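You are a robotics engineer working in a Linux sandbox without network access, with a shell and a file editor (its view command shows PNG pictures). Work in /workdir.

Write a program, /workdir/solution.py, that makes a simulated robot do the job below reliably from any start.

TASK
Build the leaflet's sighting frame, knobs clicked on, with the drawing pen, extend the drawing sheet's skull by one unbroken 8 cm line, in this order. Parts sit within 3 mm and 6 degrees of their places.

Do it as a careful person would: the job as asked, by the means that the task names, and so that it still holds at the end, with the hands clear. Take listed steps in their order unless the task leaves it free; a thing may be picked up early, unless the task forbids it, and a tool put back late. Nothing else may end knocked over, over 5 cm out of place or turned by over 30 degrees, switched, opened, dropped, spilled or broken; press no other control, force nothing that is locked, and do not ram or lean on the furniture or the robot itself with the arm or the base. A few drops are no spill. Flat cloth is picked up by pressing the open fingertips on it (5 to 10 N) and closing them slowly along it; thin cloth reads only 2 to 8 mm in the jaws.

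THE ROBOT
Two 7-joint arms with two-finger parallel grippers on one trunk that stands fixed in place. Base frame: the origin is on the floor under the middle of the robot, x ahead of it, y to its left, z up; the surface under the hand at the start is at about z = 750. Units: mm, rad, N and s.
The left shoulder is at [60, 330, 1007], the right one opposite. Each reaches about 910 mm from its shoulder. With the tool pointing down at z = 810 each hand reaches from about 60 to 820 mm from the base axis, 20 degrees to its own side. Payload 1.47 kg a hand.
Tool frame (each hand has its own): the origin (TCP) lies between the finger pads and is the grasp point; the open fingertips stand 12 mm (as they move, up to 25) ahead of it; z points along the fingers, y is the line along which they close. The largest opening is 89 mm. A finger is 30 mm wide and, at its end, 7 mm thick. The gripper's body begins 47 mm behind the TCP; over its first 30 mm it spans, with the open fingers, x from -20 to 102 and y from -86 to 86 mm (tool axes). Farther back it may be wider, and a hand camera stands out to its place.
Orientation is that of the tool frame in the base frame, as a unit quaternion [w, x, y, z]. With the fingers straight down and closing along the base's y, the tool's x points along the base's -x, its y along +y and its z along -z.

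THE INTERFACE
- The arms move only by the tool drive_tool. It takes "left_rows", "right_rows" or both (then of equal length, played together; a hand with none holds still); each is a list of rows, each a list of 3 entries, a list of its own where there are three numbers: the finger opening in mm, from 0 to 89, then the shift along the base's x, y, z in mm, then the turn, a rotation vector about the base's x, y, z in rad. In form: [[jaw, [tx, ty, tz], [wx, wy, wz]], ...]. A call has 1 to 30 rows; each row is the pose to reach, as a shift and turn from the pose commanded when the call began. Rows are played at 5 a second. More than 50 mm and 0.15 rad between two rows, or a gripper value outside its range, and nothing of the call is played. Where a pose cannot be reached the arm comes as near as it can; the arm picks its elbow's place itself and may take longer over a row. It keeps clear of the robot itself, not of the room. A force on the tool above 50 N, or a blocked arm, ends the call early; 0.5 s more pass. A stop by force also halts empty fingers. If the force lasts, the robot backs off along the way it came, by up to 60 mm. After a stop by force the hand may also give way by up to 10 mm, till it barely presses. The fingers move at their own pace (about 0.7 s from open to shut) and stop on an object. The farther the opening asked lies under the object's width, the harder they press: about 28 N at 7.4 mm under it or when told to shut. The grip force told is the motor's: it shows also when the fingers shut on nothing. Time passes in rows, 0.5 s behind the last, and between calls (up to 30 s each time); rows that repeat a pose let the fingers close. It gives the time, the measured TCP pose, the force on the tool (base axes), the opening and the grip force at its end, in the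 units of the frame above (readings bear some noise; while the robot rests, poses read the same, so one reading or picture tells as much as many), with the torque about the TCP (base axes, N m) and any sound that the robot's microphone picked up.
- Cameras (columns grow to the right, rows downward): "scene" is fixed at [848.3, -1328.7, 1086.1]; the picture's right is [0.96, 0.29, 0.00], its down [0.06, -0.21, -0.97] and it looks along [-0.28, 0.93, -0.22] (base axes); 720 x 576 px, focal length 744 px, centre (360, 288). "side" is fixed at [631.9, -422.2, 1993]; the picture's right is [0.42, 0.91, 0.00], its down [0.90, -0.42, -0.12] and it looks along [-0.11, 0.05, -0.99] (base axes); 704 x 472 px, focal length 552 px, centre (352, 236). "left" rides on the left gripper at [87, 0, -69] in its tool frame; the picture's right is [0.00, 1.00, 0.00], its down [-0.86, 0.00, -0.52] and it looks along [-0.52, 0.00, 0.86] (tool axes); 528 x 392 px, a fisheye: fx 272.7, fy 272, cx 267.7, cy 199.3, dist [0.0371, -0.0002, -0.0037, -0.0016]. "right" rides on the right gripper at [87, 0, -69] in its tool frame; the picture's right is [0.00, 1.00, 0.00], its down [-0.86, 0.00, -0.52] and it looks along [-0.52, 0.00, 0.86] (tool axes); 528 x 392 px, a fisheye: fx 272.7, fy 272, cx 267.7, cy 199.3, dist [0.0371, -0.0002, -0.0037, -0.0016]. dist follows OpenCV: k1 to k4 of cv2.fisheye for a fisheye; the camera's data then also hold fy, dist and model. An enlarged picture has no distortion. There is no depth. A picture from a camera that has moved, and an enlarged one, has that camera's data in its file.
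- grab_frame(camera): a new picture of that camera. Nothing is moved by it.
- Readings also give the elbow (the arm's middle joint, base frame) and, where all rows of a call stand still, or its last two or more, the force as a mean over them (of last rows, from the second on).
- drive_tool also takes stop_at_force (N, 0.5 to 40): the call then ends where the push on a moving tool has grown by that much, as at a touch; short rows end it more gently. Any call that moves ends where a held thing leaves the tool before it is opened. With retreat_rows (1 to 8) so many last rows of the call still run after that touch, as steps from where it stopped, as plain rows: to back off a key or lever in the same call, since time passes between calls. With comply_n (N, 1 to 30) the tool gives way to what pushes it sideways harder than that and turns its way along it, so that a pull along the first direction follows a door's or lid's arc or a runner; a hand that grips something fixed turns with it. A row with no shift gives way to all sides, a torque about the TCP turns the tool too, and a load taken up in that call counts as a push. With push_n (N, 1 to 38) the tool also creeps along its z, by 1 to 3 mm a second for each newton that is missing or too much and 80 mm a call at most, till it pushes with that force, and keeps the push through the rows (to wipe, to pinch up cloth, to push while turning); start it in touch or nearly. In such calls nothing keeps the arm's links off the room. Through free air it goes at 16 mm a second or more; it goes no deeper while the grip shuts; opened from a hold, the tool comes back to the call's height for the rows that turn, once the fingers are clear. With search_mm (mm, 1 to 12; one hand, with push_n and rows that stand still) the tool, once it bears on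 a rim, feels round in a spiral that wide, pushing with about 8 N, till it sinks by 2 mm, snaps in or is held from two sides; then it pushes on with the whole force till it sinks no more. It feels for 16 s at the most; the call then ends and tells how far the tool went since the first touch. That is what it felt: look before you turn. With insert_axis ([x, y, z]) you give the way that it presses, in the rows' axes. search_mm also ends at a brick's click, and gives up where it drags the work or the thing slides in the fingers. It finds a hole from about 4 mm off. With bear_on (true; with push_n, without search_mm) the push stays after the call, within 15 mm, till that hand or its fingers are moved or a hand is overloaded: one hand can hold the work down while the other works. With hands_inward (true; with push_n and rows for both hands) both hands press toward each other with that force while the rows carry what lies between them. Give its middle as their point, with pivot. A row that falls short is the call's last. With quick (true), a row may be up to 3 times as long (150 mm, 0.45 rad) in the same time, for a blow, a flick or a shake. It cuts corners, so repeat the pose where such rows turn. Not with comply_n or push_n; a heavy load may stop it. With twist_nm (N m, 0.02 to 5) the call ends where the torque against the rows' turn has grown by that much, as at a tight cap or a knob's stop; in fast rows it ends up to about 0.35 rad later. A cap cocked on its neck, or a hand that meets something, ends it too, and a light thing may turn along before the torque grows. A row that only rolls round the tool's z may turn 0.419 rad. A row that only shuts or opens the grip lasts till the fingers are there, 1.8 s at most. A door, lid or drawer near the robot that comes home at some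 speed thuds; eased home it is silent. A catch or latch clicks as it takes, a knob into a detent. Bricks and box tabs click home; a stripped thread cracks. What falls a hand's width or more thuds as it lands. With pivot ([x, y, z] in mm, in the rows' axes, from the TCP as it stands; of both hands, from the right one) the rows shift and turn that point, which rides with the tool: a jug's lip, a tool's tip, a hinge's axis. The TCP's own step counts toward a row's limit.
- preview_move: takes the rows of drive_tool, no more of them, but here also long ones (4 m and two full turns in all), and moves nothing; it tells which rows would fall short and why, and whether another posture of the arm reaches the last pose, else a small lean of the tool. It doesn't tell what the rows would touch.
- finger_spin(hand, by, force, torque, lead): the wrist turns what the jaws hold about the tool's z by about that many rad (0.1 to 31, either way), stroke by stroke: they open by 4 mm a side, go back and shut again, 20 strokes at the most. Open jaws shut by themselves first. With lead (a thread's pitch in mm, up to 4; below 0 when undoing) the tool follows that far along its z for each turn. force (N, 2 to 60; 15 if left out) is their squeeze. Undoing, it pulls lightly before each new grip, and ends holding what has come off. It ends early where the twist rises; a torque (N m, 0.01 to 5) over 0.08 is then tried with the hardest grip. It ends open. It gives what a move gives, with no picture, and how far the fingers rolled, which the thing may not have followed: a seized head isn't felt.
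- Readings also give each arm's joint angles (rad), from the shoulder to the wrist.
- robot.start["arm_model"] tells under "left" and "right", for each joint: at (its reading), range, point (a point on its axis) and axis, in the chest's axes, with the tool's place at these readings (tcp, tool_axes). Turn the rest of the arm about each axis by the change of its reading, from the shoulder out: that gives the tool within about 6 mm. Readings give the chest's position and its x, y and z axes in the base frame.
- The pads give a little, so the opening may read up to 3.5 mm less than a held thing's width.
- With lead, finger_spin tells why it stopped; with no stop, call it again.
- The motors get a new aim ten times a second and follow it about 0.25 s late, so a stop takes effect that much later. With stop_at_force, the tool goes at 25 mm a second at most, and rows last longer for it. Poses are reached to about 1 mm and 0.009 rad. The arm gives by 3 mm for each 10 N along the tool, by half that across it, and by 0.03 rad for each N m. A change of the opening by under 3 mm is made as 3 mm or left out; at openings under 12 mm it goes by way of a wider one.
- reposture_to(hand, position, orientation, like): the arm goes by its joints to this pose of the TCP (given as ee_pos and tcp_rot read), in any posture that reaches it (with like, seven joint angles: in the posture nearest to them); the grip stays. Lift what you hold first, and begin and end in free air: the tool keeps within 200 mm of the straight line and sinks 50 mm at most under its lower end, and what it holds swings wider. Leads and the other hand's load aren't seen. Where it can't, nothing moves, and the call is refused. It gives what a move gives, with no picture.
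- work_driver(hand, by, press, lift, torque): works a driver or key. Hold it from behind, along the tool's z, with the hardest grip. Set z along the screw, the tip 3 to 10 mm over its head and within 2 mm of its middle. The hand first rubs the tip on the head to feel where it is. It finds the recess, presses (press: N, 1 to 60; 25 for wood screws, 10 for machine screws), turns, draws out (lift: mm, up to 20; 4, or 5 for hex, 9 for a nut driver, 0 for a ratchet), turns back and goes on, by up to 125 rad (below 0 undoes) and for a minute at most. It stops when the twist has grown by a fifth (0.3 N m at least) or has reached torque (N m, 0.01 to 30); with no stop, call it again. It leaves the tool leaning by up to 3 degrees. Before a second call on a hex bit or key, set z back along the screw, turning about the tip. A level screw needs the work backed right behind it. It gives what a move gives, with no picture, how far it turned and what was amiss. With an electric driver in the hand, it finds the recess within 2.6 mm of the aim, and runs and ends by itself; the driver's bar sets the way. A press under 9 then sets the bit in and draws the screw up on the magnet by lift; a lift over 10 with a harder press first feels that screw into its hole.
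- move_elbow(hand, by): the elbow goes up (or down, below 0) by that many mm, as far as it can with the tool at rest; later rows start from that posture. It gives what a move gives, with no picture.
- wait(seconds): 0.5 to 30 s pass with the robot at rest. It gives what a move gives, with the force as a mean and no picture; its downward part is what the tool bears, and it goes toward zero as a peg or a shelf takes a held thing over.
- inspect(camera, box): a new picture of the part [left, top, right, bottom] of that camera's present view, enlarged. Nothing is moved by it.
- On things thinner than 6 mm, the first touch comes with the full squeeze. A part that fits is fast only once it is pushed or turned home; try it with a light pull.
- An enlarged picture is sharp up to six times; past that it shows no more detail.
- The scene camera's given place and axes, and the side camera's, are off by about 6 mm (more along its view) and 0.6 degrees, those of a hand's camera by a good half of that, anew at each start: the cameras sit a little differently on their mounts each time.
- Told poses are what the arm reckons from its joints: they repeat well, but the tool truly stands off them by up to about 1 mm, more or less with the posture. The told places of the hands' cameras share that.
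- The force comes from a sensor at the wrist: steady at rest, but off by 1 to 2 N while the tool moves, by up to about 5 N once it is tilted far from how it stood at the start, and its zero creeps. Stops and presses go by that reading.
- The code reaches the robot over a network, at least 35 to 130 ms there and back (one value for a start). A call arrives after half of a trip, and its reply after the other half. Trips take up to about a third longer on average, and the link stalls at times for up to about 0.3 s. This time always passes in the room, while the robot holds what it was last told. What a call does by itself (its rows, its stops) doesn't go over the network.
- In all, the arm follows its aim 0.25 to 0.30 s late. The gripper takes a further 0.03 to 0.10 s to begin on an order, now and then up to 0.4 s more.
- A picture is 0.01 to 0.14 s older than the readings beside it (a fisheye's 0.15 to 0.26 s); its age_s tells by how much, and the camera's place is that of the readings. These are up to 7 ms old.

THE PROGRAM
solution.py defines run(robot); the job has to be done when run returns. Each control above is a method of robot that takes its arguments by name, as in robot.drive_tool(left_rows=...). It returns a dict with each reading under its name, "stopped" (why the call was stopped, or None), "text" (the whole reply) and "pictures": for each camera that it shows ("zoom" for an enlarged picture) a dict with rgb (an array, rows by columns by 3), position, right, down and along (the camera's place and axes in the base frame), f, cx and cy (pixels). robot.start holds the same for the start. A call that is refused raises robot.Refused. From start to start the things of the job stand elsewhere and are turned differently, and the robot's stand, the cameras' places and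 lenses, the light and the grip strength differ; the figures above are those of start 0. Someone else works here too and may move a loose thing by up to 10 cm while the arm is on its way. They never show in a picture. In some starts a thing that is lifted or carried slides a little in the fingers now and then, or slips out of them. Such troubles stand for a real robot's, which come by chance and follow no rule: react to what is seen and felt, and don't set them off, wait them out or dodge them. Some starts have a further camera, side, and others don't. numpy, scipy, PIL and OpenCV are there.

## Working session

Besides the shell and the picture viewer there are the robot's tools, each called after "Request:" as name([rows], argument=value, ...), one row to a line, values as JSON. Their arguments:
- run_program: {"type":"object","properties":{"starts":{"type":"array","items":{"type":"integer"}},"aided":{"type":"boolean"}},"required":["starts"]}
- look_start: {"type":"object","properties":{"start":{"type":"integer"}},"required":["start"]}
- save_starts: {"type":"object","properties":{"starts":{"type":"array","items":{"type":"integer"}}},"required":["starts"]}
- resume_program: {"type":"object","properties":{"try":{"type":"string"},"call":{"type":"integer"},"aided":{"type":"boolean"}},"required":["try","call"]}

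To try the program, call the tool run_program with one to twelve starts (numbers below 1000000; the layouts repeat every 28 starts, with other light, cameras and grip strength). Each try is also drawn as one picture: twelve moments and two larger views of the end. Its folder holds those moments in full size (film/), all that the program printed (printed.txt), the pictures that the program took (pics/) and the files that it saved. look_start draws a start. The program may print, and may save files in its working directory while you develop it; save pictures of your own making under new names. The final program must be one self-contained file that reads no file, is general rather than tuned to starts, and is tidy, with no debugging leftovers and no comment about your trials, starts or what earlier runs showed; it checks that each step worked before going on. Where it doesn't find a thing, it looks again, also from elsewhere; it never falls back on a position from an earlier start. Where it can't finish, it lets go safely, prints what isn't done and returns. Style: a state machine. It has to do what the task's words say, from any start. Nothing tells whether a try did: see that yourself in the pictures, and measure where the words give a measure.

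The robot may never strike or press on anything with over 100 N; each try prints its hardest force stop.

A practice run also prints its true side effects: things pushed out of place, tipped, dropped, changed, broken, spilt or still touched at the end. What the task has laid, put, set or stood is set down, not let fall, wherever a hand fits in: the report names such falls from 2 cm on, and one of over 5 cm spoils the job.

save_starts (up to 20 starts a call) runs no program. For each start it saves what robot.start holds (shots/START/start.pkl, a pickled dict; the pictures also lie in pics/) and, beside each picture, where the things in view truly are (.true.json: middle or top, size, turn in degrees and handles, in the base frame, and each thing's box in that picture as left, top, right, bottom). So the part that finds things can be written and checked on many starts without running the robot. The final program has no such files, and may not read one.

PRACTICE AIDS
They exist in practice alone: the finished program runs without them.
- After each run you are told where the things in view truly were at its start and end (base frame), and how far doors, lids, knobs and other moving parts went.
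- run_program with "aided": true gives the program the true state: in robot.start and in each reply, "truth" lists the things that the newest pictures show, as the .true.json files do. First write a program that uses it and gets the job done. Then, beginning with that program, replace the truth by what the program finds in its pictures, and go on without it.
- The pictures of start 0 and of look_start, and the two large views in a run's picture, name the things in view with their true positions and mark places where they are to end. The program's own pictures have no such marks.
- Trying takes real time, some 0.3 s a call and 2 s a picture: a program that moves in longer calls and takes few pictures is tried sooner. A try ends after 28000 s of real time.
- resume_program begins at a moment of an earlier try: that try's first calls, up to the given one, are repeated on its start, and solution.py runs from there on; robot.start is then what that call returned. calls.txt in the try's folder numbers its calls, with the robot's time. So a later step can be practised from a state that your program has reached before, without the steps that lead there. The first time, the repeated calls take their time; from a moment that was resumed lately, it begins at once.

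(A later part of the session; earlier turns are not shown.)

```bash
cd /workdir; cat src/j_job.py
```

```text
# ---------------------------------------------------------------------------- the job

MAX_SETBACKS = 12       # for any one part, counting its detours
PRESS = 2.3             # how far under a top the pen or the fingertips are aimed, which gives about 3.5 N


class Job:
    """The state machine.  Each state is a method that returns the next state, or None at the end."""

    def __init__(self, robot):
        self.robot = robot
        self.arms = [Arm(robot, 'right'), Arm(robot, 'left')]       # the working arm comes first
        self.parked = False                                         # whether the other is out of the way
        self.bench = Bench()
        self.part = self.way = None
        self.setbacks = 0                                           # with this part
        self.misses = 0                                             # of these, since it was last taken
        self.witness = None                                         # the hand that sees how it lies in the jaws
        self.lean = np.zeros(3)                                     # how far its mate stands off its place
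        self.leaning = []                                           # the posts that it has pushed outward
        self.home = None                                            # where the pen lay
        self.lines = []                                             # where its line may go
        self.line = None                                            # and where it does
        self.drawn = False

    def run(self):
        state = self.calibrate
        while state:
            try:
                state = state()
            except Exception as trouble:        # however a step fails, the hands have to end up safe
                print(f'Setback: {trouble}')
                state = self.after_setback(state)
        self.report()

    def after_setback(self, state):
        self.setbacks += 1
        self.misses += 1
        if state in (self.give_up, self.withdraw):
            return self.withdraw if state == self.give_up else None
        return self.recover if self.setbacks <= MAX_SETBACKS else self.give_up

    def report(self):
        missing = [f'seating the {part.name}' for part in self.bench.parts if part.slot and not part.done]
        missing += ['drawing the line'] * (not self.drawn)
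        missing += ['putting the pen back'] * (self.home is not None and not self.bench.pen.done)
        print(f'Not done: {", ".join(missing)}.' if missing else 'The frame is built and the line is drawn.')

    def trusts(self, fit):
        """Whether a fit is good enough.  After a miss all has been looked over anew, so a fainter one will do."""
        return fit.support > GOOD_FIT - 0.04 * min(self.misses, 3)

    # ------------------------------------------------------------------ getting about

    @property
    def arm(self):
        return self.arms[0]

    def travel(self, arm, goal):
        """Take a hand, and what it holds, to a pose by a free way; with a load, the last stretch by touch."""
        obstacles = [*self.bench.obstacles(), *self.arms[arm is self.arm].solids()]
        start, end = find_route(arm, goal, np.array(obstacles))
        first, second = (arm.model.forward(joints)[0] for joints in (start, end))
        last = (second - goal)[:3, 3]
        near = shifted(goal, unit(last) * min(norm(last), 35 if arm.part else 0))
        if arm.go(first) or arm.swing(start, end) or arm.go(near) or arm.go(goal, step=10, stop_at_force=5):
            raise Trouble(f'the {arm.side} arm was stopped on its way')

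    def park(self, arm):
        side = np.sign(arm.shoulder[1])
        self.travel(arm, hand_down((150, 700 * side, 1150), 0.4 * side))

    def stand_back(self, arm):
        """Take a hand to where it overlooks its side of the table; until the job is begun, elsewhere each time."""
        shift = 70 * circle(5)[self.setbacks % 5] * (self.part is None and self.setbacks > 0)
        self.travel(arm, hand_down(shift + (400, 170 if arm.side == 'left' else -220, 1090), 0.0, 0.35))

    def take_turn(self, arm):
        """Make `arm` the working one, with the other parked at its side."""
        if arm is not self.arm:
            self.arms.reverse()
            self.parked = False
        if not self.parked:
            try:
                self.park(self.arms[1])
            except Blocked:
                self.stand_back(arm)
                self.park(self.arms[1])
            self.parked = True

    def view(self, points, goal):
        """An enlarged picture, of some points and at least 125 mm across, from a tool pose; None if there is none."""
        try:
            self.travel(self.arm, goal)
        except Blocked:
            return None
        return self.arm.zoom(points, max(10, (125 - np.ptp(points, axis=0).max()) / 2))

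    # ------------------------------------------------------------------ finding things

    def calibrate(self):
        """Find how the cameras sit on the hands."""
        for arm in self.arms:
            arm.go(at_height(arm.aim, max(arm.aim[2, 3], 1090)))
            if self.setbacks:
                self.stand_back(arm)
            if not arm.calibrate():
                raise Trouble(f'the {arm.side} camera does not show its fingers')
        return self.survey

    def survey(self):
        """Look over the table with both hands and find the board, the base and the leaflet."""
        bench, shots = self.bench, {}
        self.parked = False
        for arm in self.arms:
            self.stand_back(arm)
            shots[arm.side] = arm.look()
        self.find_large(bench.board, shots['left'], 100, 300, range(-180, 0, 2))
        self.find_large(bench.base, shots['right'], -150, 330, range(0, 360, 3))
        self.find_large(bench.leaflet, shots['right'], -600, 220, range(-110, -70, 2))
        if self.part is None:
            self.find_parts(shots['left'], shots['right'])
        return self.resume

    def find_large(self, thing, shot, y, reach, degrees):
        """Find one of the large things in an overview; one that was found before may have been moved."""
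        bench, screens = self.bench, self.arm.screens()
        centre, yaws, old = np.array([400, y, TABLE_Z]), np.radians(degrees), thing.pose
        if old is not None:
            centre, reach, yaws = old[:3, 3], 130, yaw_of(old) + np.radians(range(-45, 46, 3))
        guesses = [T for _, T in OutlineSearch(shot, thing, centre, reach, 3).best(STANDING, yaws, 4)]
        found = best_fit([shot], thing.shape, guesses, ON_A_TOP, screens + bench.screens(thing, *bench.riders(thing)))
        if old is None and not self.trusts(found):
            raise Trouble(f'the {thing.name} was not found')
        new = levelled(found.pose, TABLE_Z)
        if old is None or bench.backing(thing, new, shot, screens) > bench.backing(thing, old, shot, screens) + 0.1:
            bench.move(thing, new)

    def find_parts(self, left, right):
        """Take the parts to be in their places on the board; the small ones may stand beside it."""
        bench, board = self.bench, self.bench.board
        parts = [part for part in bench.parts if part.slot]
        board.pose = max(turned_poses(board.pose, 2), key=lambda T: sum(
            best_fit([left], part.shape, [T @ pose(part.slot)], IN_A_SLOT).support for part in parts[:3]))
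        for part in parts:
            part.pose = board.pose @ pose(part.slot)
            if part.tint is None or any(search_colour(shot, part.tint, 1.8 * part.height, apply(part.pose, part.middle),
                                                      10 + part.height) for shot in (left, right)):
                continue
            spots = search_colour(right, part.tint, 1.8 * part.height, [400, -150, TABLE_Z] + part.middle, 330)
            spots = [spot for spot in spots if not bench.covers(board, spot)]
            part.pose = flat(*spots[0][:2], TABLE_Z) if spots else None

    def search(self):
        """Look for a part whose place is not known: twice where it was last seen, then twice all over the table."""
        part = self.part
        near = np.array([600, -50, TABLE_Z]) if part.last_seen is None else np.r_[part.last_seen[:2], TABLE_Z]
        spots = [np.array([x, y, TABLE_Z]) for x in (370, 650) for y in range(-420, 621, 260)]
        spots.sort(key=lambda spot: norm(spot - near))

        def merit(fit):
            return fit.evidence - max(0, norm(fit.pose[:3, 3] - near) - 250) / 3000

        found = Fit(pose(near))
        rounds = ([near], False, 0.5), ([near], True, 0.5), (spots, False, 0.5), (spots, True, 0.42)
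        for places, again, needed in rounds:
            for spot in places:
                if merit(found) < needed:
                    found = max([found, *self.look_round(spot, again)], key=merit)
        if merit(found) < 0.35:
            print(f'The {part.name} cannot be found.')
            return self.give_up
        part.pose = settled(part, found.pose, self.bench)
        return self.take_stock

    def look_round(self, spot, again):
        """Close fits of what may be the part round a spot; looking `again` is aslant, and follows fainter leads."""
        part, slant, count = self.part, again * 0.3 * circle(3)[self.setbacks % 3], 6 if again else 3
        self.take_turn(min(self.arms, key=lambda arm: norm(spot - arm.shoulder) - 200 * (arm is self.arm)))
        wide = self.spot_part(square(spot, SEARCH_REACH), 340, SEARCH_REACH, slant, self.bench.known_places(part))
        leads = [fit for fit in wide[:count] if fit.evidence > max(0.4 - count / 50, wide[0].evidence - count / 30)]
        return [fit for lead in leads for fit in self.spot_part(corners(part, lead.pose), 200, 12, slant, [lead.pose])]

    def spot_part(self, points, distance, reach, slant, hints):
        """Look at some points from two sides; the poses, within `reach` of their middle, that the part may have."""
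        distance = max(distance, 1.4 * np.ptp(points[:, :2], axis=0).max() * (reach < SEARCH_REACH))
        shots = [self.view(points, goal) for goal in two_outlooks(self.arm, points, distance, self.bench, slant)]
        spot = np.r_[points.mean(0)[:2], TABLE_Z]
        return guess_poses(shots, self.part, spot, reach, self.bench, hints) if shots and all(shots) else []

    def take_stock(self):
        """A part that was lost may turn out to be in its seat."""
        part, bench = self.part, self.bench
        if part.name == 'knob' and norm(apply(part.pose, part.middle) - apply(bench.seat(part), 13 * UP)) < 4:
            part.pose = bench.seat(part)
            return self.press
        if part.slot and is_near(part, bench.seat(part), 2.5):
            part.pose, part.done = bench.seat(part), True
        return self.choose

    # ------------------------------------------------------------------ taking a part

    def choose(self):
        """Pick the next part, and the arm and grip that suit both its place and where it goes."""
        part = next((part for part in self.bench.parts if not part.done), None)
        if part is not self.part:
            self.part, self.setbacks, self.misses = part, 0, 0
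        if part is None:
            return self.withdraw
        if self.setbacks > MAX_SETBACKS:
            return self.give_up
        if part.pose is None:
            return self.search
        way = self.plan()
        if way is None:
            raise Trouble(f'there is no way to take the {part.name}')
        self.way, part.pose = way, way.starts[0]
        if way.purpose == 'tip up':
            return self.brace
        self.take_turn(way.arm)
        return self.approach

    def plan(self):
        """A way for the part.  One that is hemmed in, or was missed again and again, is dragged clear first."""
        bench, part = self.bench, self.part
        planner = Planner(bench, part, part.pose, self.arms)
        if part is bench.pen:
            way = plan_pen_way(bench, planner.picks(part.pose), part.pose if self.home is None else self.home,
                               not self.drawn)
        else:
            way = planner.way()
        if way is None and not part.rests and not stands(part.pose):
            way = plan_tipping(bench, part, part.pose, self.arms)
        if self.setbacks and not self.arms[1].part and (way is None or self.misses % 4 == 3):
            return plan_drag(bench, part, self.arms) or way
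        return way

    def approach(self):
        """Hover over the part and see exactly where it is."""
        arm, part, T = self.arm, self.part, self.part.pose
        hover = over(T @ self.way.grip)
        aside = hover[:3, 1] * np.sign(hover[:3, 1] @ (arm.shoulder - hover[:3, 3]))
        self.travel(arm, shifted(hover, part.peek * aside * (abs(aside[2]) < 0.2)))
        if arm.jaw < WIDE_OPEN:
            arm.set_jaw(WIDE_OPEN)
        views, others = [(arm.zoom(corners(part)), part.shape)], self.bench.screens(part)
        if lean_of(T) > 0.02:
            found = fit_shape(views, T, LYING, pivot(part, T), others)
            part.pose = found.pose
        else:
            found = fit_shape(views, T, STANDING_FREE if part.tint else IN_A_SLOT, others=others)
            foot = apply(found.pose, 0 * UP if part.peek else part.middle)
            part.pose = flat(*foot[:2], T[2, 3], yaw_of(found.pose))
        if not self.trusts(found):
            raise Trouble(f'the {part.name} is not where it was')
        if part is self.bench.pen and self.home is None:
            self.home = part.pose
        return self.drag if self.way.purpose == 'drag' else self.grasp

    def grasp(self):
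        arm, part, way = self.arm, self.part, self.way
        goal = part.pose @ way.grip
        arm.set_jaw(way.width + way.play)
        arm.move(backed(goal, STAND_OFF))
        if arm.move(goal, 10, stop_at_force=4):
            if norm((arm.tool - goal)[:3, 3]) > 3:
                raise Trouble(f'the fingers met something beside the {part.name}')
            arm.move(raised(arm.aim, 1))
        self.take_hold(goal)
        return self.take_over if self.arms[1].part else self.lift

    def take_hold(self, goal):
        """Close the jaws on the part, which the way's grip would have at the tool pose `goal`."""
        arm, part, way = self.arm, self.part, self.way
        arm.set_jaw(0)
        if not -3.5 < arm.opening - way.width < 1.5:
            raise Trouble(f'the fingers missed the {part.name}')
        arm.part, arm.held = part, shifted(inverse(way.grip), apply(inverse(arm.tool), goal[:3, 3]) * (1, 0, 1))
        part.pose, self.misses, self.witness = None, 0, None if part is self.bench.pen else arm

    def lift(self):
        if self.arm.move(raised(self.arm.aim, 30), 10):
            raise Trouble(f'the {self.part.name} does not come free')
        return self.use

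    def use(self):
        """Go on with the held part."""
        self.take_turn(self.arm)
        if self.way.purpose == 'draw':
            return self.poise if self.lines else self.read_sketch
< truncated lines 291-388 >
...self.bench.helper.pose = None
        giver.set_jaw(giver.opening + TIGHT_PLAY)
        giver.move(backed(giver.aim, 90), 15)
        self.parked = False
        return self.lift

    # ------------------------------------------------------------------ seating a part

    def seat(self):
        """The held part's pose in its seat, turned as its way has it."""
        seat = self.bench.seat(self.part)
        return min(turned_poses(seat, self.part.turns), key=lambda T: norm(turn_between(T, self.way.end)))

    def goal(self):
        """Where the tool has to be for the held part to sit in its seat."""
        return shifted(self.seat(), self.lean) @ inverse(self.arm.held)

    def carry(self):
        self.lean = np.zeros(3)
        self.travel(self.arm, raised(self.goal(), self.part.entry + HOVER))
        return self.align

    def align(self):
        """See how the part lies in the jaws and where its seat is, and line them up."""
        arm, part, bench, base = self.arm, self.part, self.bench, self.bench.base
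        eye = (arm.tool @ arm.mount)[:3, 3]
        mate = min(part.mates, key=lambda mate: norm(mate.pose[:3, 3] - eye), default=None)
        mouth = apply(mate.pose, mate.top) if mate else apply(self.seat(), UP * part.entry)
        close = arm.zoom([mouth, mouth + HOVER * UP], 18)
        self.check_hold(close)
        views = [(shot, base.shape) for shot in (arm.zoom(corners(base), 5), close)]
        found = fit_shape(views, base.pose, AS_IT_WAS, others=[*bench.screens(base), *arm.screens()])
        if self.trusts(found):
            bench.move(base, levelled(found.pose, TABLE_Z))
        elif mate is None or bench.fit_seated(mate, close, arm.screens()).support < GOOD_FIT:
            raise Trouble('the base is not where it was')
        if len(part.mates) == 1:
            self.lean = bench.lean(mate, close, arm.screens())
        arm.move(raised(self.goal(), part.entry + 2), 10)
        return self.insert

    def insert(self):
        """Lower the part until it touches; where it lands on a rim, feel round for the opening."""
        arm, part, goal = self.arm, self.part, self.goal()
        arm.sounds = ''
        for feel in (True, True, False):
            arm.move(raised(goal, part.fall or -3), 5, stop_at_force=5)
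            short = (arm.tool - goal)[2, 3] - part.fall
            if short < (7.5 if part.name == 'knob' else 3.5):
                return self.release
            if feel:
                arm.follow([arm.aim] * 2, push_n=8, search_mm=3, insert_axis=[0, 0, -1])
                arm.move(at_height(goal, arm.tool[2, 3] + 1))
        raise Trouble(f'the {part.name} stops {short:.0f} mm short of its seat')

    def release(self):
        self.let_go(lift_off(self.part))
        self.part.pose = shifted(self.seat(), self.lean)
        return self.press if self.part.name == 'knob' else self.check

    def reach_for(self, part, grips, opening):
        """The tool's pose for one of the grips on a seated part; the other arm takes over if it has to."""
        ways = [Way(turned_poses(part.pose, part.turns), grip, opening, 0, 0) for grip in grips]
        for arm in self.arms:
            for way in reachable(ways, [arm], self.bench.obstacles(part)):
                self.take_turn(arm)
                return way.starts[0] @ way.grip
        raise Trouble(f'the {part.name} is out of reach')

    def press(self):
        """Push a knob home with the closed fingertips, taking out the arm's sideways give."""
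        touch = self.reach_for(self.part, [hand_down((0, 0, self.part.height + fingertip(0)))], 0)
        arm = self.arm
        arm.set_jaw(0)
        self.travel(arm, raised(touch, 12))
        arm.move(raised(touch, -4), 4, stop_at_force=3)
        for _ in range(16):
            if 'snap' in arm.sounds or arm.force[2] > 42:
                break
            arm.move(shifted(arm.aim, [*(touch - arm.tool)[:2, 3], -np.clip(0.3 * (48 - arm.force[2]), 1, 3)]))
        home = 'snap' in arm.sounds or arm.force[2] > 42 and abs(arm.tool - touch)[2, 3] < 2
        arm.move(raised(touch, 40), 4)
        if not home:
            raise Trouble('the knob did not click')
        return self.check

    def check(self):
        """See that the part is where it belongs."""
        arm, part, bench = self.arm, self.part, self.bench
        arm.set_jaw(WIDE_OPEN)
        shot = arm.zoom(corners(part))
        found = fit_shape([(shot, part.edge_on or part.shape)], part.pose, JUST_PLACED, pivot(part, part.pose),
                          bench.screens(part))
        placed, part.pose = part.pose, found.pose
        if found.support < GOOD_FIT or not is_near(part, placed, 15 if part is bench.pen else 3):
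            raise Trouble(f'the {part.name} is not in its place')
        part.pose, part.done = placed, True
        self.leaning = [post for post in part.mates
                        if part.in_grooves and norm(bench.lean(post, shot, tilts=(0.0, 0.02, 0.04))) > 1.8]
        return self.true_up if self.leaning else self.choose

    def true_up(self):
        """A post that the part has pushed outward is drawn upright by its pin."""
        post = self.leaning.pop()
        goal = self.reach_for(post, grips_at(post.height + 12, (np.pi / 2,)), 28)
        arm = self.arm
        arm.set_jaw(28)
        self.travel(arm, raised(goal, 25))
        if arm.move(goal, 8, stop_at_force=4):
            raise Trouble('the fingers met the top of a post')
        arm.set_jaw(0)
        if arm.opening < 4:
            raise Trouble('the fingers missed the pin of a post')
        arm.set_jaw(28)
        arm.move(raised(goal, RISE))
        return self.true_up if self.leaning else self.choose

    # ------------------------------------------------------------------ drawing

    def read_sheet(self, centre, side):
        """A top view of the sheet round a point, taken past one side of the held pen; None if there is none."""
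        centre, reach = np.r_[centre[:2], SHEET_Z], 130
        goal = outlook(self.arm, centre, 270, self.bench.obstacles(), bearing=(0.15, 0.4 * side, 0))
        shot = goal is not None and self.view(square(centre, reach), goal)
        return InkView(shot, centre, reach, self.arm.screens()) if shot else None

    def read_sketch(self):
        """Find the sketch round the pen's place, and the lines that could extend it.  Of two views, the clearer."""
        for offset in [0 * UP, *140 * circle(6)]:
            views = [self.read_sheet(self.home[:3, 3] + offset, side) for side in (1, -1)]
            for view in sorted(filter(None, views), key=lambda view: -len(view.sketch)):
                self.lines = plan_lines(view.sketch, view) if view.shows_all() else []
                if self.lines:
                    return self.poise
        raise Trouble('the sketch was not found')

    def pen_down(self):
        """Choose the line that suits the hold; gives the tool's pose with the pen standing at its start."""
        stroke = plan_stroke(self.arm, self.lines, self.bench.obstacles())
        if stroke is None:
            raise Trouble('the pen cannot be brought to the sketch')
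        self.line, goal = stroke
        return goal

    def poise(self):
        """Hold the pen upright over the sketch, where the other hand sees exactly how it lies in the jaws."""
        arm, goal = self.arm, self.pen_down()
        high = within_reach(arm, raised(goal, 200))
        self.travel(arm, raised(goal, 30) if high is None else arm.model.forward(high)[0])
        if not self.look_from_the_side() and not self.witness:
            raise Trouble('the pen cannot be seen from the side')
        self.take_turn(arm)
        return self.draw

    def draw(self):
        """Stand the pen on the sketch and draw the line in one stroke."""
        arm, goal = self.arm, self.pen_down()
        start, end = self.line
        self.travel(arm, raised(goal, 25))
        arm.rest()
        unloaded = arm.force[2]
        arm.move(raised(goal, -8), 1, stop_at_force=2)
        goal = at_height(goal, arm.tool[2, 3] - PRESS)
        arm.move(goal)
        arm.rest()
        if arm.force[2] - unloaded < 1.5:
            raise Trouble('the pen does not bear on the paper')
        self.lines, heading = [self.line], unit(end - start)
        arm.move(shifted(goal, end - start), 1)
        arm.go(shifted(arm.aim, np.clip((end - self.pen_tip()) @ heading, 0, 16) * heading), step=1)
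        arm.move(raised(arm.aim, 30), 6)
        return self.check_line

    def pen_tip(self):
        """Where the tip is, as far as the holding hand can tell: the paper's drag prises the pen sideways."""
        arm, pen = self.arm, self.part
        T = arm.tool @ arm.held
        grip = shifted(arm.tool, apply(T, pen.holds[0]) - arm.tool[:3, 3])
        found = fit_shape([(arm.zoom(corners(pen, T), 15), pen.shape)], T, PRISED, grip)
        return (found.pose if found.support > GOOD_FIT else T)[:3, 3]

    def check_line(self):
        """See that the ink runs all the way; else the line is taken up where it stops."""
        start, end = self.line
        heading = unit(end - start)
        views = (self.read_sheet((start + end) / 2 + offset, side)
                 for offset in [0 * UP, *50 * circle(4)] for side in (1, -1))
        stops = (view.follow(start, end) for view in views if view)
        stop = next((stop for stop in stops if stop is not None), None)
        if stop is None:
            print('The line is drawn, but it cannot be seen whole.')
        elif (end - stop) @ heading > 6:
            self.lines = [(stop - heading, stop + (end - stop) @ heading * heading)]
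            raise Trouble('the line stops short')
        self.drawn = True
        return self.go_on

    # ------------------------------------------------------------------ setbacks and endings

    def recover(self):
        """Get clear, and forget where the part was unless it is still held."""
        part = self.part
        if part is None:
            return self.calibrate
        if self.arms[1].part:
            self.retreat(self.arm)
            self.arms.reverse()
            self.bench.helper.pose = None
            self.way = replace(self.way, purpose='present', end=part.pose, width=self.arm.opening)
        arm = self.arm
        if arm.part and arm.opening < 1.5:
            part.pose, arm.part = arm.tool @ arm.held, None
        if part.pose is not None:
            part.last_seen, part.pose, part.done = apply(part.pose, part.middle), None, False
        self.retreat(arm)
        return self.examine if arm.part else self.survey

    def examine(self):
        """Hold the part up and see anew how it lies in the jaws.

        The holding hand sees it end on, and may take a faint view for a slide: from the second miss on, only the
        other hand is believed.
        """
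        arm = self.arm
        self.take_turn(arm)
        self.travel(arm, hand_down((400, 0.2 * arm.shoulder[1], 1120)))
        self.witness = self.arms[1] if self.look_from_the_side() else None
        if self.part is not self.bench.pen and self.holds_still() and self.misses < 2:
            self.witness = arm
        return self.survey

    def look_from_the_side(self):
        """Whether the other hand, looking along the jaws' closing line, sees the held part; if so, it is noted."""
        (arm, other), part = self.arms, self.part
        centre, closing = arm.tool[:3, 3] - (15 + part.size / 2) * UP, arm.tool[:3, 1]
        closing *= np.sign(closing @ (other.shoulder - centre))
        obstacles = np.array([*self.bench.obstacles(), *arm.solids()])
        goal = outlook(other, centre, 190 + part.size, obstacles, 3 * closing)
        if goal is None:
            return False
        self.parked = False
        self.travel(other, goal)
        side, own = (hand.zoom(centre, 20 + 1.3 * part.size) for hand in (other, arm))
        found = fit_held(side, own, part, arm.tool @ arm.held)
        if found.support > SURE_FIT:
            arm.held = inverse(arm.tool) @ found.pose
        return found.support > SURE_FIT

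    def retreat(self, arm):
        """Take a hand straight up, letting go of all but the part that it carries."""
        arm.sounds = ''
        if not arm.part:
            arm.set_jaw(min(WIDE_OPEN, arm.opening + TIGHT_PLAY))
        arm.move(raised(arm.aim, np.clip(1000 - arm.aim[2, 3], 60, 150)), 10)
        if not arm.part:
            arm.set_jaw(WIDE_OPEN)

    def resume(self):
        """Go on after a survey.  A hold that neither hand can make out is given up for a new one."""
        if not self.arm.part:
            return self.choose
        return self.go_on if self.witness or not self.part.rests else self.set_down

    def go_on(self):
        """Plan anew from how the part lies in the jaws.  A hold that fails again and again is not kept."""
        arm, part, bench = self.arm, self.part, self.bench
        hold = Way([arm.tool @ arm.held], inverse(arm.held), arm.opening, TIGHT_PLAY, 0, arm)
        can_set_down = part.rests and over_bare_table(arm, bench) is not None
        keep = self.misses < 3 and abs(arm.opening - self.way.width) < 4
        if part is bench.pen:
            way = plan_pen_way(bench, [hold], self.home, keep and not self.drawn)
        else:
            planner = Planner(bench, part, hold.starts[0], self.arms)
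            way = planner.way_from(hold, keep) or (None if can_set_down else planner.to_seat([hold]))
        if way is None and not can_set_down:
            raise Trouble(f'there is no way on with the {part.name} as it is held')
        self.way = way or self.way
        return self.use if way else self.set_down

    def set_down(self):
        """Put the part on the bare table, to take it anew."""
        if not self.lower_load():
            raise Trouble(f'there is no place to set the {self.part.name} down')
        self.part.last_seen, self.part.pose = self.arm.tool[:3, 3], None
        self.setbacks += 1
        return self.search

    def lower_load(self, anywhere=False):
        """Lower the held part until it touches and let go; False if the bare table is out of reach."""
        arm = self.arm
        self.take_turn(arm)
        goal = arm.aim if anywhere else over_bare_table(arm, self.bench)
        if goal is None:
            return False
        self.travel(arm, goal)
        arm.move(at_height(goal, TABLE_Z), 10, stop_at_force=3)
        self.let_go(RISE)
        return True

    def give_up(self):
        """Set down what is held: on the bare table, or else right below."""
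        if self.arms[1].part:
            self.arms.reverse()
            self.bench.helper.pose = self.part.pose = None
            self.parked = False
        if self.arm.part and not self.lower_load():
            self.lower_load(anywhere=True)
        return self.withdraw

    def withdraw(self):
        for arm in self.arms[:1 if self.parked else 2]:
            self.park(arm)
        return None


def run(robot):
    Job(robot).run()
```

```bash
cd /workdir; sed -n 285,392p src/j_job.py
```

```text
    def use(self):
        """Go on with the held part."""
        self.take_turn(self.arm)
        if self.way.purpose == 'draw':
            return self.poise if self.lines else self.read_sketch
        return {'seat': self.carry, 'lay': self.lay, 'present': self.present}[self.way.purpose]

    def holds_still(self, close_up=None):
        """Whether the holding hand sees the part about where it was in the jaws; if so, that is noted exactly."""
        arm, part = self.arm, self.part
        shots = arm.zoom(corners(part, arm.tool @ arm.held), 15), close_up
        found = fit_shape([(shot, part.edge_on or part.shape) for shot in shots], arm.tool @ arm.held,
                          SLID_DOWN if part.name == 'knob' else IN_THE_JAWS, arm.tool)
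        held = inverse(arm.tool) @ found.pose
        slide = apply(held @ inverse(arm.held), (0, 0, 20)) - (0, 0, 20)
        if found.support < SURE_FIT or norm(slide) > 2.8 or norm(turn_between(held, arm.held)) > 0.035:
            return False
        arm.held = held
        return True

    def check_hold(self, close_up=None):
        if self.witness is self.arm and not self.holds_still(close_up):
            raise Trouble(f'the {self.part.name} has slid in the jaws')

    def let_go(self, rise):
        arm, part = self.arm, self.part
        part.pose, arm.part, self.misses = arm.tool @ arm.held, None, 0
        arm.set_jaw(self.way.width + TIGHT_PLAY)
        arm.move(raised(arm.aim, rise), 20)

    def lay(self):
        """Set the held part down at the end of its way."""
        arm, part, end = self.arm, self.part, self.way.end
        self.travel(arm, raised(end @ inverse(arm.held), 35))
        self.check_hold()
        goal = end @ inverse(arm.held)
        arm.move(raised(goal, 25))
        arm.move(raised(goal, -6), 5, stop_at_force=3)
        if (arm.tool - goal)[2, 3] > 20:
            raise Trouble(f'something is in the way of the {part.name}')
        self.let_go(RISE)
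        part.pose = settled(part, end, self.bench)
        self.setbacks += 1
        return self.check if part is self.bench.pen and self.drawn else self.choose

    # ------------------------------------------------------------------ detours

    def drag(self):
        """Draw the part into the open under the closed fingertips."""
        arm, part, way = self.arm, self.part, self.way
        touch, stroke = part.pose @ way.grip, (way.end - way.starts[0])[:3, 3]
        arm.set_jaw(0)
        arm.move(raised(touch, 10))
        arm.move(raised(touch, -6), 2, stop_at_force=2)
        arm.move(at_height(touch, arm.tool[2, 3] - PRESS))
        arm.move(shifted(arm.aim, stroke), 3, stop_at_force=12)
        arm.move(raised(arm.aim, RISE), 10)
        arm.set_jaw(WIDE_OPEN)
        part.last_seen, part.pose = apply(part.pose, part.middle) + stroke, None
        self.setbacks += 1
        self.misses += 1
        return self.search

    def brace(self):
        """Stand the other hand's fingertips behind the far edge of a lying plate."""
        other, goal = self.arms[self.way.arm is self.arm], self.way.backstop
        self.take_turn(other)
        other.set_jaw(0)
        self.travel(other, raised(goal, 15))
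        if other.move(raised(goal, -5), 2, stop_at_force=2):
            other.move(raised(other.aim, -PRESS))
        self.arms.reverse()
        self.parked = False
        return self.tip_up

    def tip_up(self):
        """Push the plate against the other hand, swing it up and take it by its faces."""
        arm, goal = self.arm, self.way.path[-1]
        start, *arc = (raised(T, -3) for T in self.way.path[:-1])
        arm.set_jaw(TIPPING_JAW)
        self.travel(arm, raised(start, 18))
        if arm.move(start, 2, stop_at_force=8) or arm.follow(arc) or arm.move(goal, 4, stop_at_force=8):
            raise Trouble(f'the {self.part.name} does not come up')
        self.take_hold(goal)
        arm.move(backed(arm.aim, 70), 10)
        return self.examine

    def present(self):
        """Hold the part upright for the other hand, which goes on from here."""
        arm, part = self.arm, self.part
        self.travel(arm, self.way.end @ inverse(arm.held))
        self.check_hold()
        arm.move(self.way.end @ inverse(arm.held))
        part.pose = arm.tool @ arm.held
        solids = inverse(arm.tool) @ arm.model.solids(arm.joints, self.way.width + TIGHT_PLAY)
        self.bench.helper = Thing('helping hand', finger_blocks(arm.opening), solids, arm.tool)
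        self.arms.reverse()
        return self.choose

    def take_over(self):
        """Both hands hold the part: the one that brought it lets go."""
        giver = self.arms[1]
        giver.part = self.bench.helper.pose = None
        giver.set_jaw(giver.opening + TIGHT_PLAY)
        giver.move(backed(giver.aim, 90), 15)
        self.parked = False
        return self.lift
```

```bash
cd /workdir; cat src/h_plan.py
```

```text
# ---------------------------------------------------------------------------- planning

JAW_PLAY = 14.0         # how much wider than a part the jaws open to take it
TIGHT_PLAY = 8.0        # the same for a part that lies, and for letting go
WIDE_OPEN = 88.0
HOVER = 22.0            # how far over the frame a part is held while it is lined up
RISE = 70.0             # how far over a part the hand stops to look at it
STAND_OFF = 40.0        # how much of the way from there goes along the fingers
PITCHES = (0.0, 0.15, -0.15, 0.35, -0.35, 0.6, -0.6, 0.85, -0.85, 1.1, -1.1)
MEETING_POINTS = [(400, 0, 960), (400, 130, 900), (380, -110, 990)]


def over(T):
    """Where the hand stops to look before it goes to T."""
    return raised(backed(T, STAND_OFF), RISE - STAND_OFF)


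def strain(arm, T, rise, opening, obstacles):
    """How awkward it is to get between T and `rise` over it; infinite if impossible."""
    hand = T @ hand_solids(opening)
    if T[2, 2] > 0.3 or gaps(hand, obstacles).min() < 0.5:
        return np.inf
    postures = []
    for dz in (rise, 0):
        postures.append(arm.model.solve(raised(T, dz)))
        if postures[-1] is None:
            return np.inf
    path = [flat(0, 0, dz) @ hand for dz in np.arange(15, rise + 15, 15)]
    path += [P @ hand_solids(opening) for P in (backed(T, STAND_OFF), over(T)) if rise and T[2, 2] > -0.99]
    room = gaps(np.concatenate([*path, arm.model.solids(postures[-1], opening)]), obstacles)
    if room.min() < 0.5:
        return np.inf
    return (2 * np.exp(-room / 8).sum() + 3 * np.exp(-min(map(arm.model.margin, postures)) / 0.15)
            + 0.03 * norm(turn_between(arm.aim, T)))


def turned_poses(T, turns):
    return [T @ pose(turn=UP * 2 * np.pi * k / turns) for k in range(turns)]


def easiest(arm, poses, grip, rise, opening, obstacles):
    """Of several poses of a part, the one that is easiest to come down to, with its strain."""
    strains = [(T, strain(arm, T @ grip, rise, opening, obstacles)) for T in poses]
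    return min(strains, key=lambda pair: pair[1], default=(None, np.inf))


def outlook(arm, point, distance, obstacles, slant=0 * UP, bearing=(0.1, 0, 0)):
    """A tool pose from which the camera looks down at a point, or None.

    `slant` moves the camera off the vertical; `bearing` turns the point off the picture's middle.
    """
    inward = unit((arm.shoulder - point) * (1, 1, 0))
    for lean in np.arange(0, 1.3, 0.25):
        back = unit(UP + slant + lean * inward)
        camera = pose(point + distance * back, np.pi * unit(UP + back)) @ pose(turn=(np.pi, 0, 0))
        poses = [T @ inverse(pose(turn=bearing)) for T in turned_poses(camera, 8)]
        T, cost = easiest(arm, poses, inverse(arm.mount), 0, WIDE_OPEN, obstacles)
        if cost < 1.5:
            return T @ inverse(arm.mount)
    return None


def two_outlooks(arm, points, distance, bench, slant):
    """Tool poses that show points from two sides, with little in the way; none if there are no two."""
    centre, obstacles = points.mean(0), bench.obstacles()
    goals = [outlook(arm, centre, distance, obstacles, slant + side) for side in (0 * UP, *0.5 * circle(6))]

    def back(T):
        return unit((T @ arm.mount)[:3, 3] - centre)

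    def hidden(T):
        eye = centre + distance * back(T)
        shares = [shape.hides(apply(inverse(P), points), apply(inverse(P), eye)) for P, shape in bench.screens()]
        return np.any(shares, axis=0).mean() + 0.3 * norm(back(T) - unit(UP + slant))

    goals = sorted((T for T in goals if T is not None), key=hidden)
    return next(([goals[0], T] for T in goals[1:] if norm(back(T) - back(goals[0])) > 0.3), [])


def within_reach(arm, T):
    """The posture for T, drawn toward the shoulder as far as it takes to be reached."""
    inward = unit((arm.shoulder - T[:3, 3]) * (1, 1, 0))
    postures = (arm.model.solve(shifted(T, distance * inward)) for distance in range(0, 200, 20))
    return next((joints for joints in postures if joints is not None), None)


def find_route(arm, goal, obstacles):
    """Two postures: the hand goes straight to the first, by the joints to the second, then straight to the goal.

    Where it can, it leaves room for its load to slide and swing down.
    """
    carried = np.array([*hand_solids(max(arm.opening, arm.jaw)), *arm.load()])

    def straight_is_clear(end, posture, room):
        via = arm.model.forward(posture)[0]
        steps = np.linspace(end, via, 2 + int(norm((via - end)[:3, 3]) / 15))
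        needed = np.minimum(gaps(end @ carried, obstacles) - 1, room)
        return np.all(gaps([T @ carried for T in steps], obstacles) >= needed)

    def swept(posture, hang):
        T = arm.model.forward(posture)[0]
        return [*arm.model.solids(posture, 0)[-2:], *T @ carried, pose(T[:3, 3]) @ upright(10, 10, -hang)]

    heights = np.arange(min(arm.aim[2, 3], goal[2, 3]), 1250, 20)
    for room, hang, back, z in product((8, 0), (arm.hang(), 1), (0, 100), heights):
        vias = (backed(T, back) for T in (arm.aim, goal))
        first, second = (within_reach(arm, at_height(T, max(z, T[2, 3]))) for T in vias)
        first = arm.joints if first is None else first
        if (second is not None and gaps([swept(q, hang) for q in np.linspace(first, second, 40)], obstacles).min() > 20
                and straight_is_clear(arm.aim, first, room) and straight_is_clear(goal, second, room)):
            return first, second
    raise Blocked(f'there is no free way for the {arm.side} arm')


# ---------------------------------------------------------------------------- choosing a grip

@dataclass
class Way:
    """How a part gets from where it is to where it goes next."""
    starts: list                    # its equivalent poses; once an arm is chosen, the best alone
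    grip: np.ndarray                # the tool in its frame
    width: float
    play: float
    cost: float
    arm: Arm = None
    end: np.ndarray = None
    purpose: str = 'lay'            # or 'seat', 'present', 'drag', 'tip up' or 'draw'
    backstop: np.ndarray = None     # for tipping up: where the other hand stands
    path: list = ()                 # and the poses that the tool goes through


def stands(T):
    return lean_of(T) < 0.35


def standing_picks(part, T):
    return [Way(turned_poses(P, part.turns), grip, part.width, JAW_PLAY, 0.1 * rank)
            for P in both_ends(part, T) if stands(P) for rank, grip in enumerate(part.grips)]


def low_grip(point, depth, width, yaw, pitch, roll):
    """A tool pose with `point` between the pads, whose lowest corners reach `depth` under it."""
    slope = abs(np.sin(pitch))
    aside = max(0.0, 15 - depth / (2 * slope + 1e-6))
    behind = (depth - (16 - aside) * slope) / np.cos(pitch)
    return hand_down(point, yaw, pitch, roll) @ pose((np.sign(pitch) * aside, 0, behind - fingertip(width)))


def grips_across(part, T, hold, side, pitch):
    """Picks across a part in the pose T at one of its holds, the deepest and squarest first."""
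    half, axes = np.diag(part.solids[0])[:3], T[:3, :3].T
    across, upward = sorted(np.delete([0, 1, 2], np.argmax(half + UP)), key=lambda k: abs(axes[k, 2]) + half[k] // 30)
    across, rolls = (1, (0.0, 0.08, -0.08, 0.15, -0.15)) if part.turns == ROUND else (across, (0.0,))
    closing, width = side * axes[across], 2 * half[across]
    starts = turned_poses(T, part.turns) if abs(T[2, 2]) > 0.999 else [T]
    for share, roll in product((1.0, 0.75, 0.5), rolls):
        depth = share * (min(half[upward], 10) - 1.2 - abs(roll) * (width / 2 + TIGHT_PLAY / 2 + 7.5))
        tool = low_grip(apply(T, hold), depth, width, np.arctan2(-closing[0], closing[1]), pitch,
                        roll + np.arcsin(closing[2]))
        if depth > 1.4:
            yield Way(starts, inverse(T) @ tool, width, TIGHT_PLAY, 1.5 - share + 0.8 * abs(pitch) + 5 * abs(roll))


def loose_picks(part, T, obstacles):
    """For each hold and slant of the hand, the best pick that is clear of the part's own shape and of obstacles."""
    def is_clear(way):
        hand = way.grip @ hand_solids(way.width + way.play)
        return gaps(hand, part.solids).min() > 0.5 and any(gaps(P @ hand, obstacles).min() > 0.5 for P in way.starts)

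    found = []
    for P, (rank, hold), side, pitch in product(both_ends(part, T), enumerate(part.holds), (1, -1), PITCHES):
        way = next(filter(is_clear, grips_across(part, P, hold, side, pitch)), None)
        if way and (P[2, 2] > -0.5 or not part.flips):
            found.append(replace(way, cost=way.cost + 0.2 * rank))
    return found


def reachable(ways, arms, obstacles):
    """The picks that an arm can make, the easiest first.  The first arm is preferred."""
    found = []
    for (rank, arm), way in product(enumerate(arms), ways):
        start, cost = easiest(arm, way.starts, way.grip, RISE, way.width + way.play, obstacles)
        if cost < np.inf:
            found.append(replace(way, starts=[start], arm=arm, cost=way.cost + cost + 0.3 * rank))
    return sorted(found, key=lambda way: way.cost)


def best_way(ways, ends, rise, obstacles, purpose='lay'):
    """Of the reachable picks, the best that also reaches one of the poses `ends`; else None."""
    best = None
    for way in ways:
        if best and way.cost > best.cost - 0.3:
            break
        shut = way.grip @ hand_solids(way.width)
        open_ends = [T for T in ends if gaps(T @ shut, obstacles).min() > 0]
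        end, cost = easiest(way.arm, open_ends, way.grip, rise, way.width + TIGHT_PLAY, obstacles)
        if way.cost + cost < (best.cost if best else np.inf):
            best = replace(way, end=end, cost=way.cost + cost, purpose=purpose)
    return best


def poses_on(spots, part, rests):
    """A part over each of the spots in each of the rests, turned all ways."""
    return [flat(*spot, yaw) @ set_on(part, rest, 0 * UP)
            for spot in spots for rest in rests for yaw in np.arange(8) * np.pi / 4]


def level_rests(part):
    return [T for rest in part.rests for T in turned_poses(rest, 1 if part.turns == ROUND else 2)]


class Planner:
    """Finds the next way for a part of the frame.  Its plans take reachable picks and give a way or None."""

    def __init__(self, bench, part, T, arms):
        self.bench, self.part, self.pose, self.both = bench, part, T, arms
        self.arms = [arm for arm in arms if not arm.part]
        self.around = bench.obstacles(part)                     # in the way of taking it
        self.obstacles = bench.obstacles(part, bench.helper)    # and of putting it down

    def seats_from(self, T):
        return self.to_seat(reachable(standing_picks(self.part, T), self.both, self.obstacles))

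    @cached_property
    def spots(self):
        """Free spots of the table from which the part, once it stands there, can be seated."""
        return [spot for spot in self.bench.free_spots(self.part, self.pose)[:7] if self.seats_from(pose(spot))][:4]

    @cached_property
    def on_base(self):
        """The poses in which it can stand on the base, before the frame, and be seated from there."""
        bench, part = self.bench, self.part
        T = bench.base.pose @ pose((0, -30, 22))
        is_free = gaps(T @ np.array(part.solids), bench.obstacles(part, bench.base)).min() > 15
        return turned_poses(T, part.turns) if is_free and self.seats_from(T) else []

    def way(self):
        """A way to the part's seat; else one that stands it up; else one to where that can be done."""
        part, T = self.part, self.pose
        return (self.to_seat(reachable(standing_picks(part, T), self.arms, self.around)) or self.onward(T)
                or self.to_lie(self.picks(T)))

    def way_from(self, hold, keep):
        """A way on for a held part: to its seat if the hold is one to `keep`, else to where it is taken anew."""
        plans = [self.to_seat, self.to_stand, self.to_other_hand, self.to_lie][0 if keep else 1:]
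        return next(filter(None, (plan([hold]) for plan in plans)), None)

    def picks(self, T):
        ways = standing_picks(self.part, T) + loose_picks(self.part, T, self.around)
        return reachable(ways, self.arms, self.around)

    def onward(self, T):
        ways = self.picks(T)
        if stands(T):
            return self.to_seat(ways) or self.to_stand(ways) or self.to_other_hand(ways)
        if self.part.rights:
            return self.to_stand(ways) or self.to_seat(ways)
        return self.to_seat(ways) or self.to_other_hand(ways) or self.to_stand(ways)

    def to_seat(self, ways):
        seats = turned_poses(raised(self.bench.seat(self.part), self.part.fall), self.part.turns)
        return best_way(ways, seats, lift_off(self.part), self.obstacles, 'seat')

    def to_stand(self, ways):
        """Stand the part on the bare table, or else on the base, unless it is too thin for that."""
        if not self.part.rests:
            return None
        on_table = poses_on(self.spots, self.part, tipped({0, self.part.rights}))
        return best_way(ways, on_table, RISE, self.obstacles) or best_way(ways, self.on_base, RISE, self.obstacles)

    def to_other_hand(self, ways):
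        """Hold the part up, upright, for the other hand to take it on from there."""
        part, ends = self.part, poses_on(MEETING_POINTS, self.part, [STANDING])
        takes = [T @ grip @ hand_solids(part.width + JAW_PLAY)
                 for T in turned_poses(STANDING, part.turns) for grip in part.grips]
        ways = [way for way in ways if self.bench.helper.pose is None and any(
            gaps(way.grip @ hand_solids(way.width + way.play), take).min() > 2 for take in takes)]
        for plan, way in product((self.to_seat, self.to_stand), ways[:12]):
            giver, taker, opening = way.arm, self.both[way.arm is self.both[0]], way.width + TIGHT_PLAY
            costs = [sum(strain(giver, backed(T @ way.grip, back), 0, opening, self.obstacles) for back in (0, 90))
                     for T in ends]
            for T in [ends[k] for k in np.argsort(costs)[:6] if costs[k] < 3]:
                around = np.array([*self.obstacles, *giver.model.solids(giver.model.solve(T @ way.grip), opening + 4)])
                if plan(reachable(standing_picks(part, T), [taker], around)):
                    return replace(way, end=T, purpose='present')
        return None

    def to_lie(self, ways):
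        """Lay the part on the bare table where it can be taken onward."""
        ends = poses_on(self.spots, self.part, level_rests(self.part))
        moves = (best_way(ways, [T], RISE, self.obstacles) for T in ends)
        return next((way for way in moves if way and self.onward(way.end)), None)


def over_bare_table(arm, bench):
    """A pose from which the hand can lower its load, however that hangs, onto the bare table; or None."""
    poses = [hand_down(spot + 50 * UP, yaw, pitch) for spot in bench.free_spots(arm.part, arm.tool)
             for yaw in np.arange(8) * np.pi / 4 for pitch in (0.0, 0.3, 0.6, 0.9)]
    costs = [strain(arm, T, arm.hang(), arm.opening + TIGHT_PLAY, bench.obstacles()) + 3 * T[2, 2] for T in poses]
    return raised(poses[np.argmin(costs)], arm.hang() - 30) if min(costs, default=np.inf) < np.inf else None


def fingertips_on(point, heading):
    """Poses of the closed hand that touch a point with the fingertips' front edge, and how far they reach back."""
    yaw, tip = np.arctan2(heading[1], heading[0]), fingertip(0)
    level = [(hand_down(point - lead * heading + tip * UP, yaw + turn), 2 * lead)
             for turn, lead in ((0, 12), (np.pi, 12), (np.pi / 2, 5), (-np.pi / 2, 5))]
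    leaning = [(hand_down(point, yaw + turn, pitch) @ pose((np.sign(pitch) * 15, 0, -tip)), 5)
               for turn in np.arange(8) * np.pi / 4 for pitch in (0.4, -0.4, 0.75)]
    return level + leaning


def plan_drag(bench, part, arms):
    """A stroke of the closed fingertips on top of a part that draws it into the open; None if there is none.

    A part that rolls falls behind the fingertips, which limits the stroke.
    """
    T, obstacles, ways = part.pose, bench.obstacles(part), []
    points = apply(T, part.lattice(np.linspace(-1, 1, 9)))
    foot = points[points[:, 2].argmin()]
    for heading, far in product(circle(16), (20, 42)):
        rooms = np.array([gaps(shifted(T, step * heading) @ np.array(part.solids), obstacles)
                          for step in np.linspace(0, far, 4)])
        ahead = foot + (far + 10) * heading
        if np.any(rooms < np.minimum(rooms[0], 2) - 1) or bench.level(ahead) < bench.level(foot):
            continue
        crowding = 10 * np.exp(-rooms[-1] / 20).sum() + 40 * np.exp((TABLE_FRONT - ahead[0]) / 50) - far / 40
        rolls = (part.turns == ROUND) * norm(np.cross(T[:3, 2], heading))
        for hold in apply(T, part.holds[:3]):
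            top = np.r_[hold[:2], points[norm(points[:, :2] - hold[:2]) < 18, 2].max() + 1]
            for tool, span in fingertips_on(top, heading):
                cost = crowding + max(0, rolls * far / 2 - span) / 4 + tool[2, 2]
                ways.append(Way([T], inverse(T) @ tool, 0, 0, cost, end=shifted(T, far * heading)))
    strokes = (best_way(reachable([way], arms, obstacles), [way.end], RISE, obstacles, 'drag')
               for way in sorted(ways, key=lambda way: way.cost))
    return next(filter(None, strokes), None)


def lift_off(part):
    """How far the hand rises from a part's seat to be clear of the frame."""
    return max(60, part.entry + HOVER - part.fall)


# ---------------------------------------------------------------------------- tipping up the pane
# A lying pane is wider than the jaws.  One sprung fingertip pushes it against the other hand and swings its edge up.
# Let go from there, it sinks onto the second finger, which by then reaches under it.

TIPPING_JAW = 58.0
SLACK = 4.0             # between the pane and the hand behind it


def hinges(part, T):
    """For each edge of a lying plate, a frame just outside its middle, with x across the plate, and the span."""
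    half, normal = np.diag(part.solids[0]), T[:3, 1] * np.sign(T[2, 1])
    for axis, side in product((2, 0), (1, -1)):
        across = side * T[:3, axis]
        hinge = pose(apply(T, part.middle) - (half[axis] + SLACK) * across)
        hinge[:3, :3] = np.column_stack([across, np.cross(normal, across), normal])
        yield hinge, 2 * half[axis]


def tipping_path(hinge, span, side):
    """The tool's poses from before the free edge to the grip on it, and how they move the plate."""
    hand, slope = hand_down(0 * UP, side * np.pi / 2), np.arcsin(hinge[2, 0])
    finger = hand @ pose((0, -side * (TIPPING_JAW / 2 + 7), -fingertip(TIPPING_JAW)))

    def tilted(tilt):
        return hinge @ pose(turn=(0, slope - tilt, 0))

    def at_edge(tilt, lean, gap):
        return tilted(tilt) @ pose((span + gap, 0, -1), (0, tilt + lean, 0)) @ finger

    stages = [*np.linspace((slope, -0.02, SLACK + 7), (slope, -0.02, -4), 5),
              *np.linspace((slope, -0.02, -8), (1.15, 1.0, -6), 17), *np.linspace((1.15, 1.0, -2), (1.15, 1.0, 11), 4)]
    grip = tilted(0.8) @ pose((span - 2, 0, 0), (0, np.pi / 2, 0)) @ hand
    return [*(at_edge(*stage) for stage in stages), grip], tilted(0.8) @ pose((-SLACK, 0, 0)) @ inverse(hinge)


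def backstops(hinge, bench):
    """Poses of the closed hand with the side of its fingertips at a hinge."""
    yaw = yaw_of(hinge)
    foot = apply(flat(*hinge[:3, 3], yaw), (-15, 0, -8))
    foot[2] = max(foot[2], bench.level(foot) + 1)
    return [hand_down(foot, yaw, 0.0, roll) @ pose((0, 7.5 * np.sign(roll), -fingertip(0)))
            for roll in (0.0, 0.3, -0.3, 0.55, -0.55)]


def plan_tipping(bench, part, T, arms):
    """The easiest way for both hands to tip up a plate that lies in the pose T; None if there is none."""
    obstacles, ways = bench.obstacles(part), []
    for (hinge, span), (arm, other), side in product(hinges(part, T), (arms, arms[::-1]), (1, -1)):
        path, swing = tipping_path(hinge, span, side)
        cost = span / 30 - 5 * hinge[2, 0] + 10 * abs(hinge[2, 1]) + strain(arm, path[0], RISE, TIPPING_JAW, obstacles)
        for P in path[5::5]:
            cost += cost < np.inf and strain(arm, P, 0, TIPPING_JAW, obstacles) / 3
        postures = [arm.model.solve(P) for P in path[::5]] if cost < np.inf else []
        if postures and np.abs(np.diff(postures, axis=0)).max() < 1:
            around = np.vstack([obstacles, *(arm.model.solids(joints, TIPPING_JAW) for joints in postures[:3])])
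            backstop, extra = easiest(other, backstops(hinge, bench), np.eye(4), RISE, 0, around)
            ways.append(Way([T], inverse(swing @ T) @ path[-1], part.width, JAW_PLAY, cost + extra / 3, arm, swing @ T,
                            'tip up', backstop, path))
    return min((way for way in ways if way.cost < np.inf), key=lambda way: way.cost, default=None)


# ---------------------------------------------------------------------------- the line

LINE_LENGTH = 85.0      # the first few mm of it lie on the sketch


def plan_pen_way(bench, ways, home, write):
    """Of the ways to hold the pen, one that can write with it, or else put it back at `home`."""
    obstacles = bench.obstacles(bench.pen)
    return (best_way(ways, turned_poses(flat(*home[:2, 3], SHEET_Z), 24 if write else 0), 30, obstacles, 'draw')
            or best_way(ways, turned_poses(raised(home, 2.4), 36), RISE, obstacles)
            or best_way(ways, turned_poses(raised(home, 6), 36), RISE, obstacles))


def plan_lines(sketch, view):
    """Lines that carry on from just inside a sketch's loose end over blank paper, the least bent first."""
    end, heading = loose_end(sketch)
    lines = []
    for bend in sorted(np.arange(-1.2, 1.21, 0.2), key=abs):
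        joint = sketch[norm(sketch - end) < 5 + 3 * abs(bend)].mean(0)
        start, finish = joint + np.outer((-3, LINE_LENGTH - 3), apply(pose(turn=UP * bend), heading))
        crosses = norm(strip(start, finish, 10, 0.2)[::5, :1] - sketch[::4]).min() < 3
        if not crosses and not view.at(view.no_paper, strip(start, finish, -8, 8)).any():
            lines.append((start, finish))
    return lines


def plan_stroke(arm, lines, obstacles):
    """The best of the lines and the tool's pose at its start; None if none can be drawn.

    The pen is drawn nearly along the jaws' closing line: across it, it would swivel in the pads.
    """
    grip, best, least = inverse(arm.held), None, np.inf
    for rank, (start, end) in enumerate(lines):
        for T in turned_poses(pose(start), 48):
            askew = norm(np.cross((T @ grip)[:3, 1], unit(end - start)))
            cost = 0.1 * rank + 4 * askew
            if askew < 0.4 and cost < least:
                cost += sum(strain(arm, shifted(T, way) @ grip, 30, arm.opening, obstacles) for way in (0, end - start))
                if cost < least:
                    best, least = ((start, end), T @ grip), cost
    return best
```

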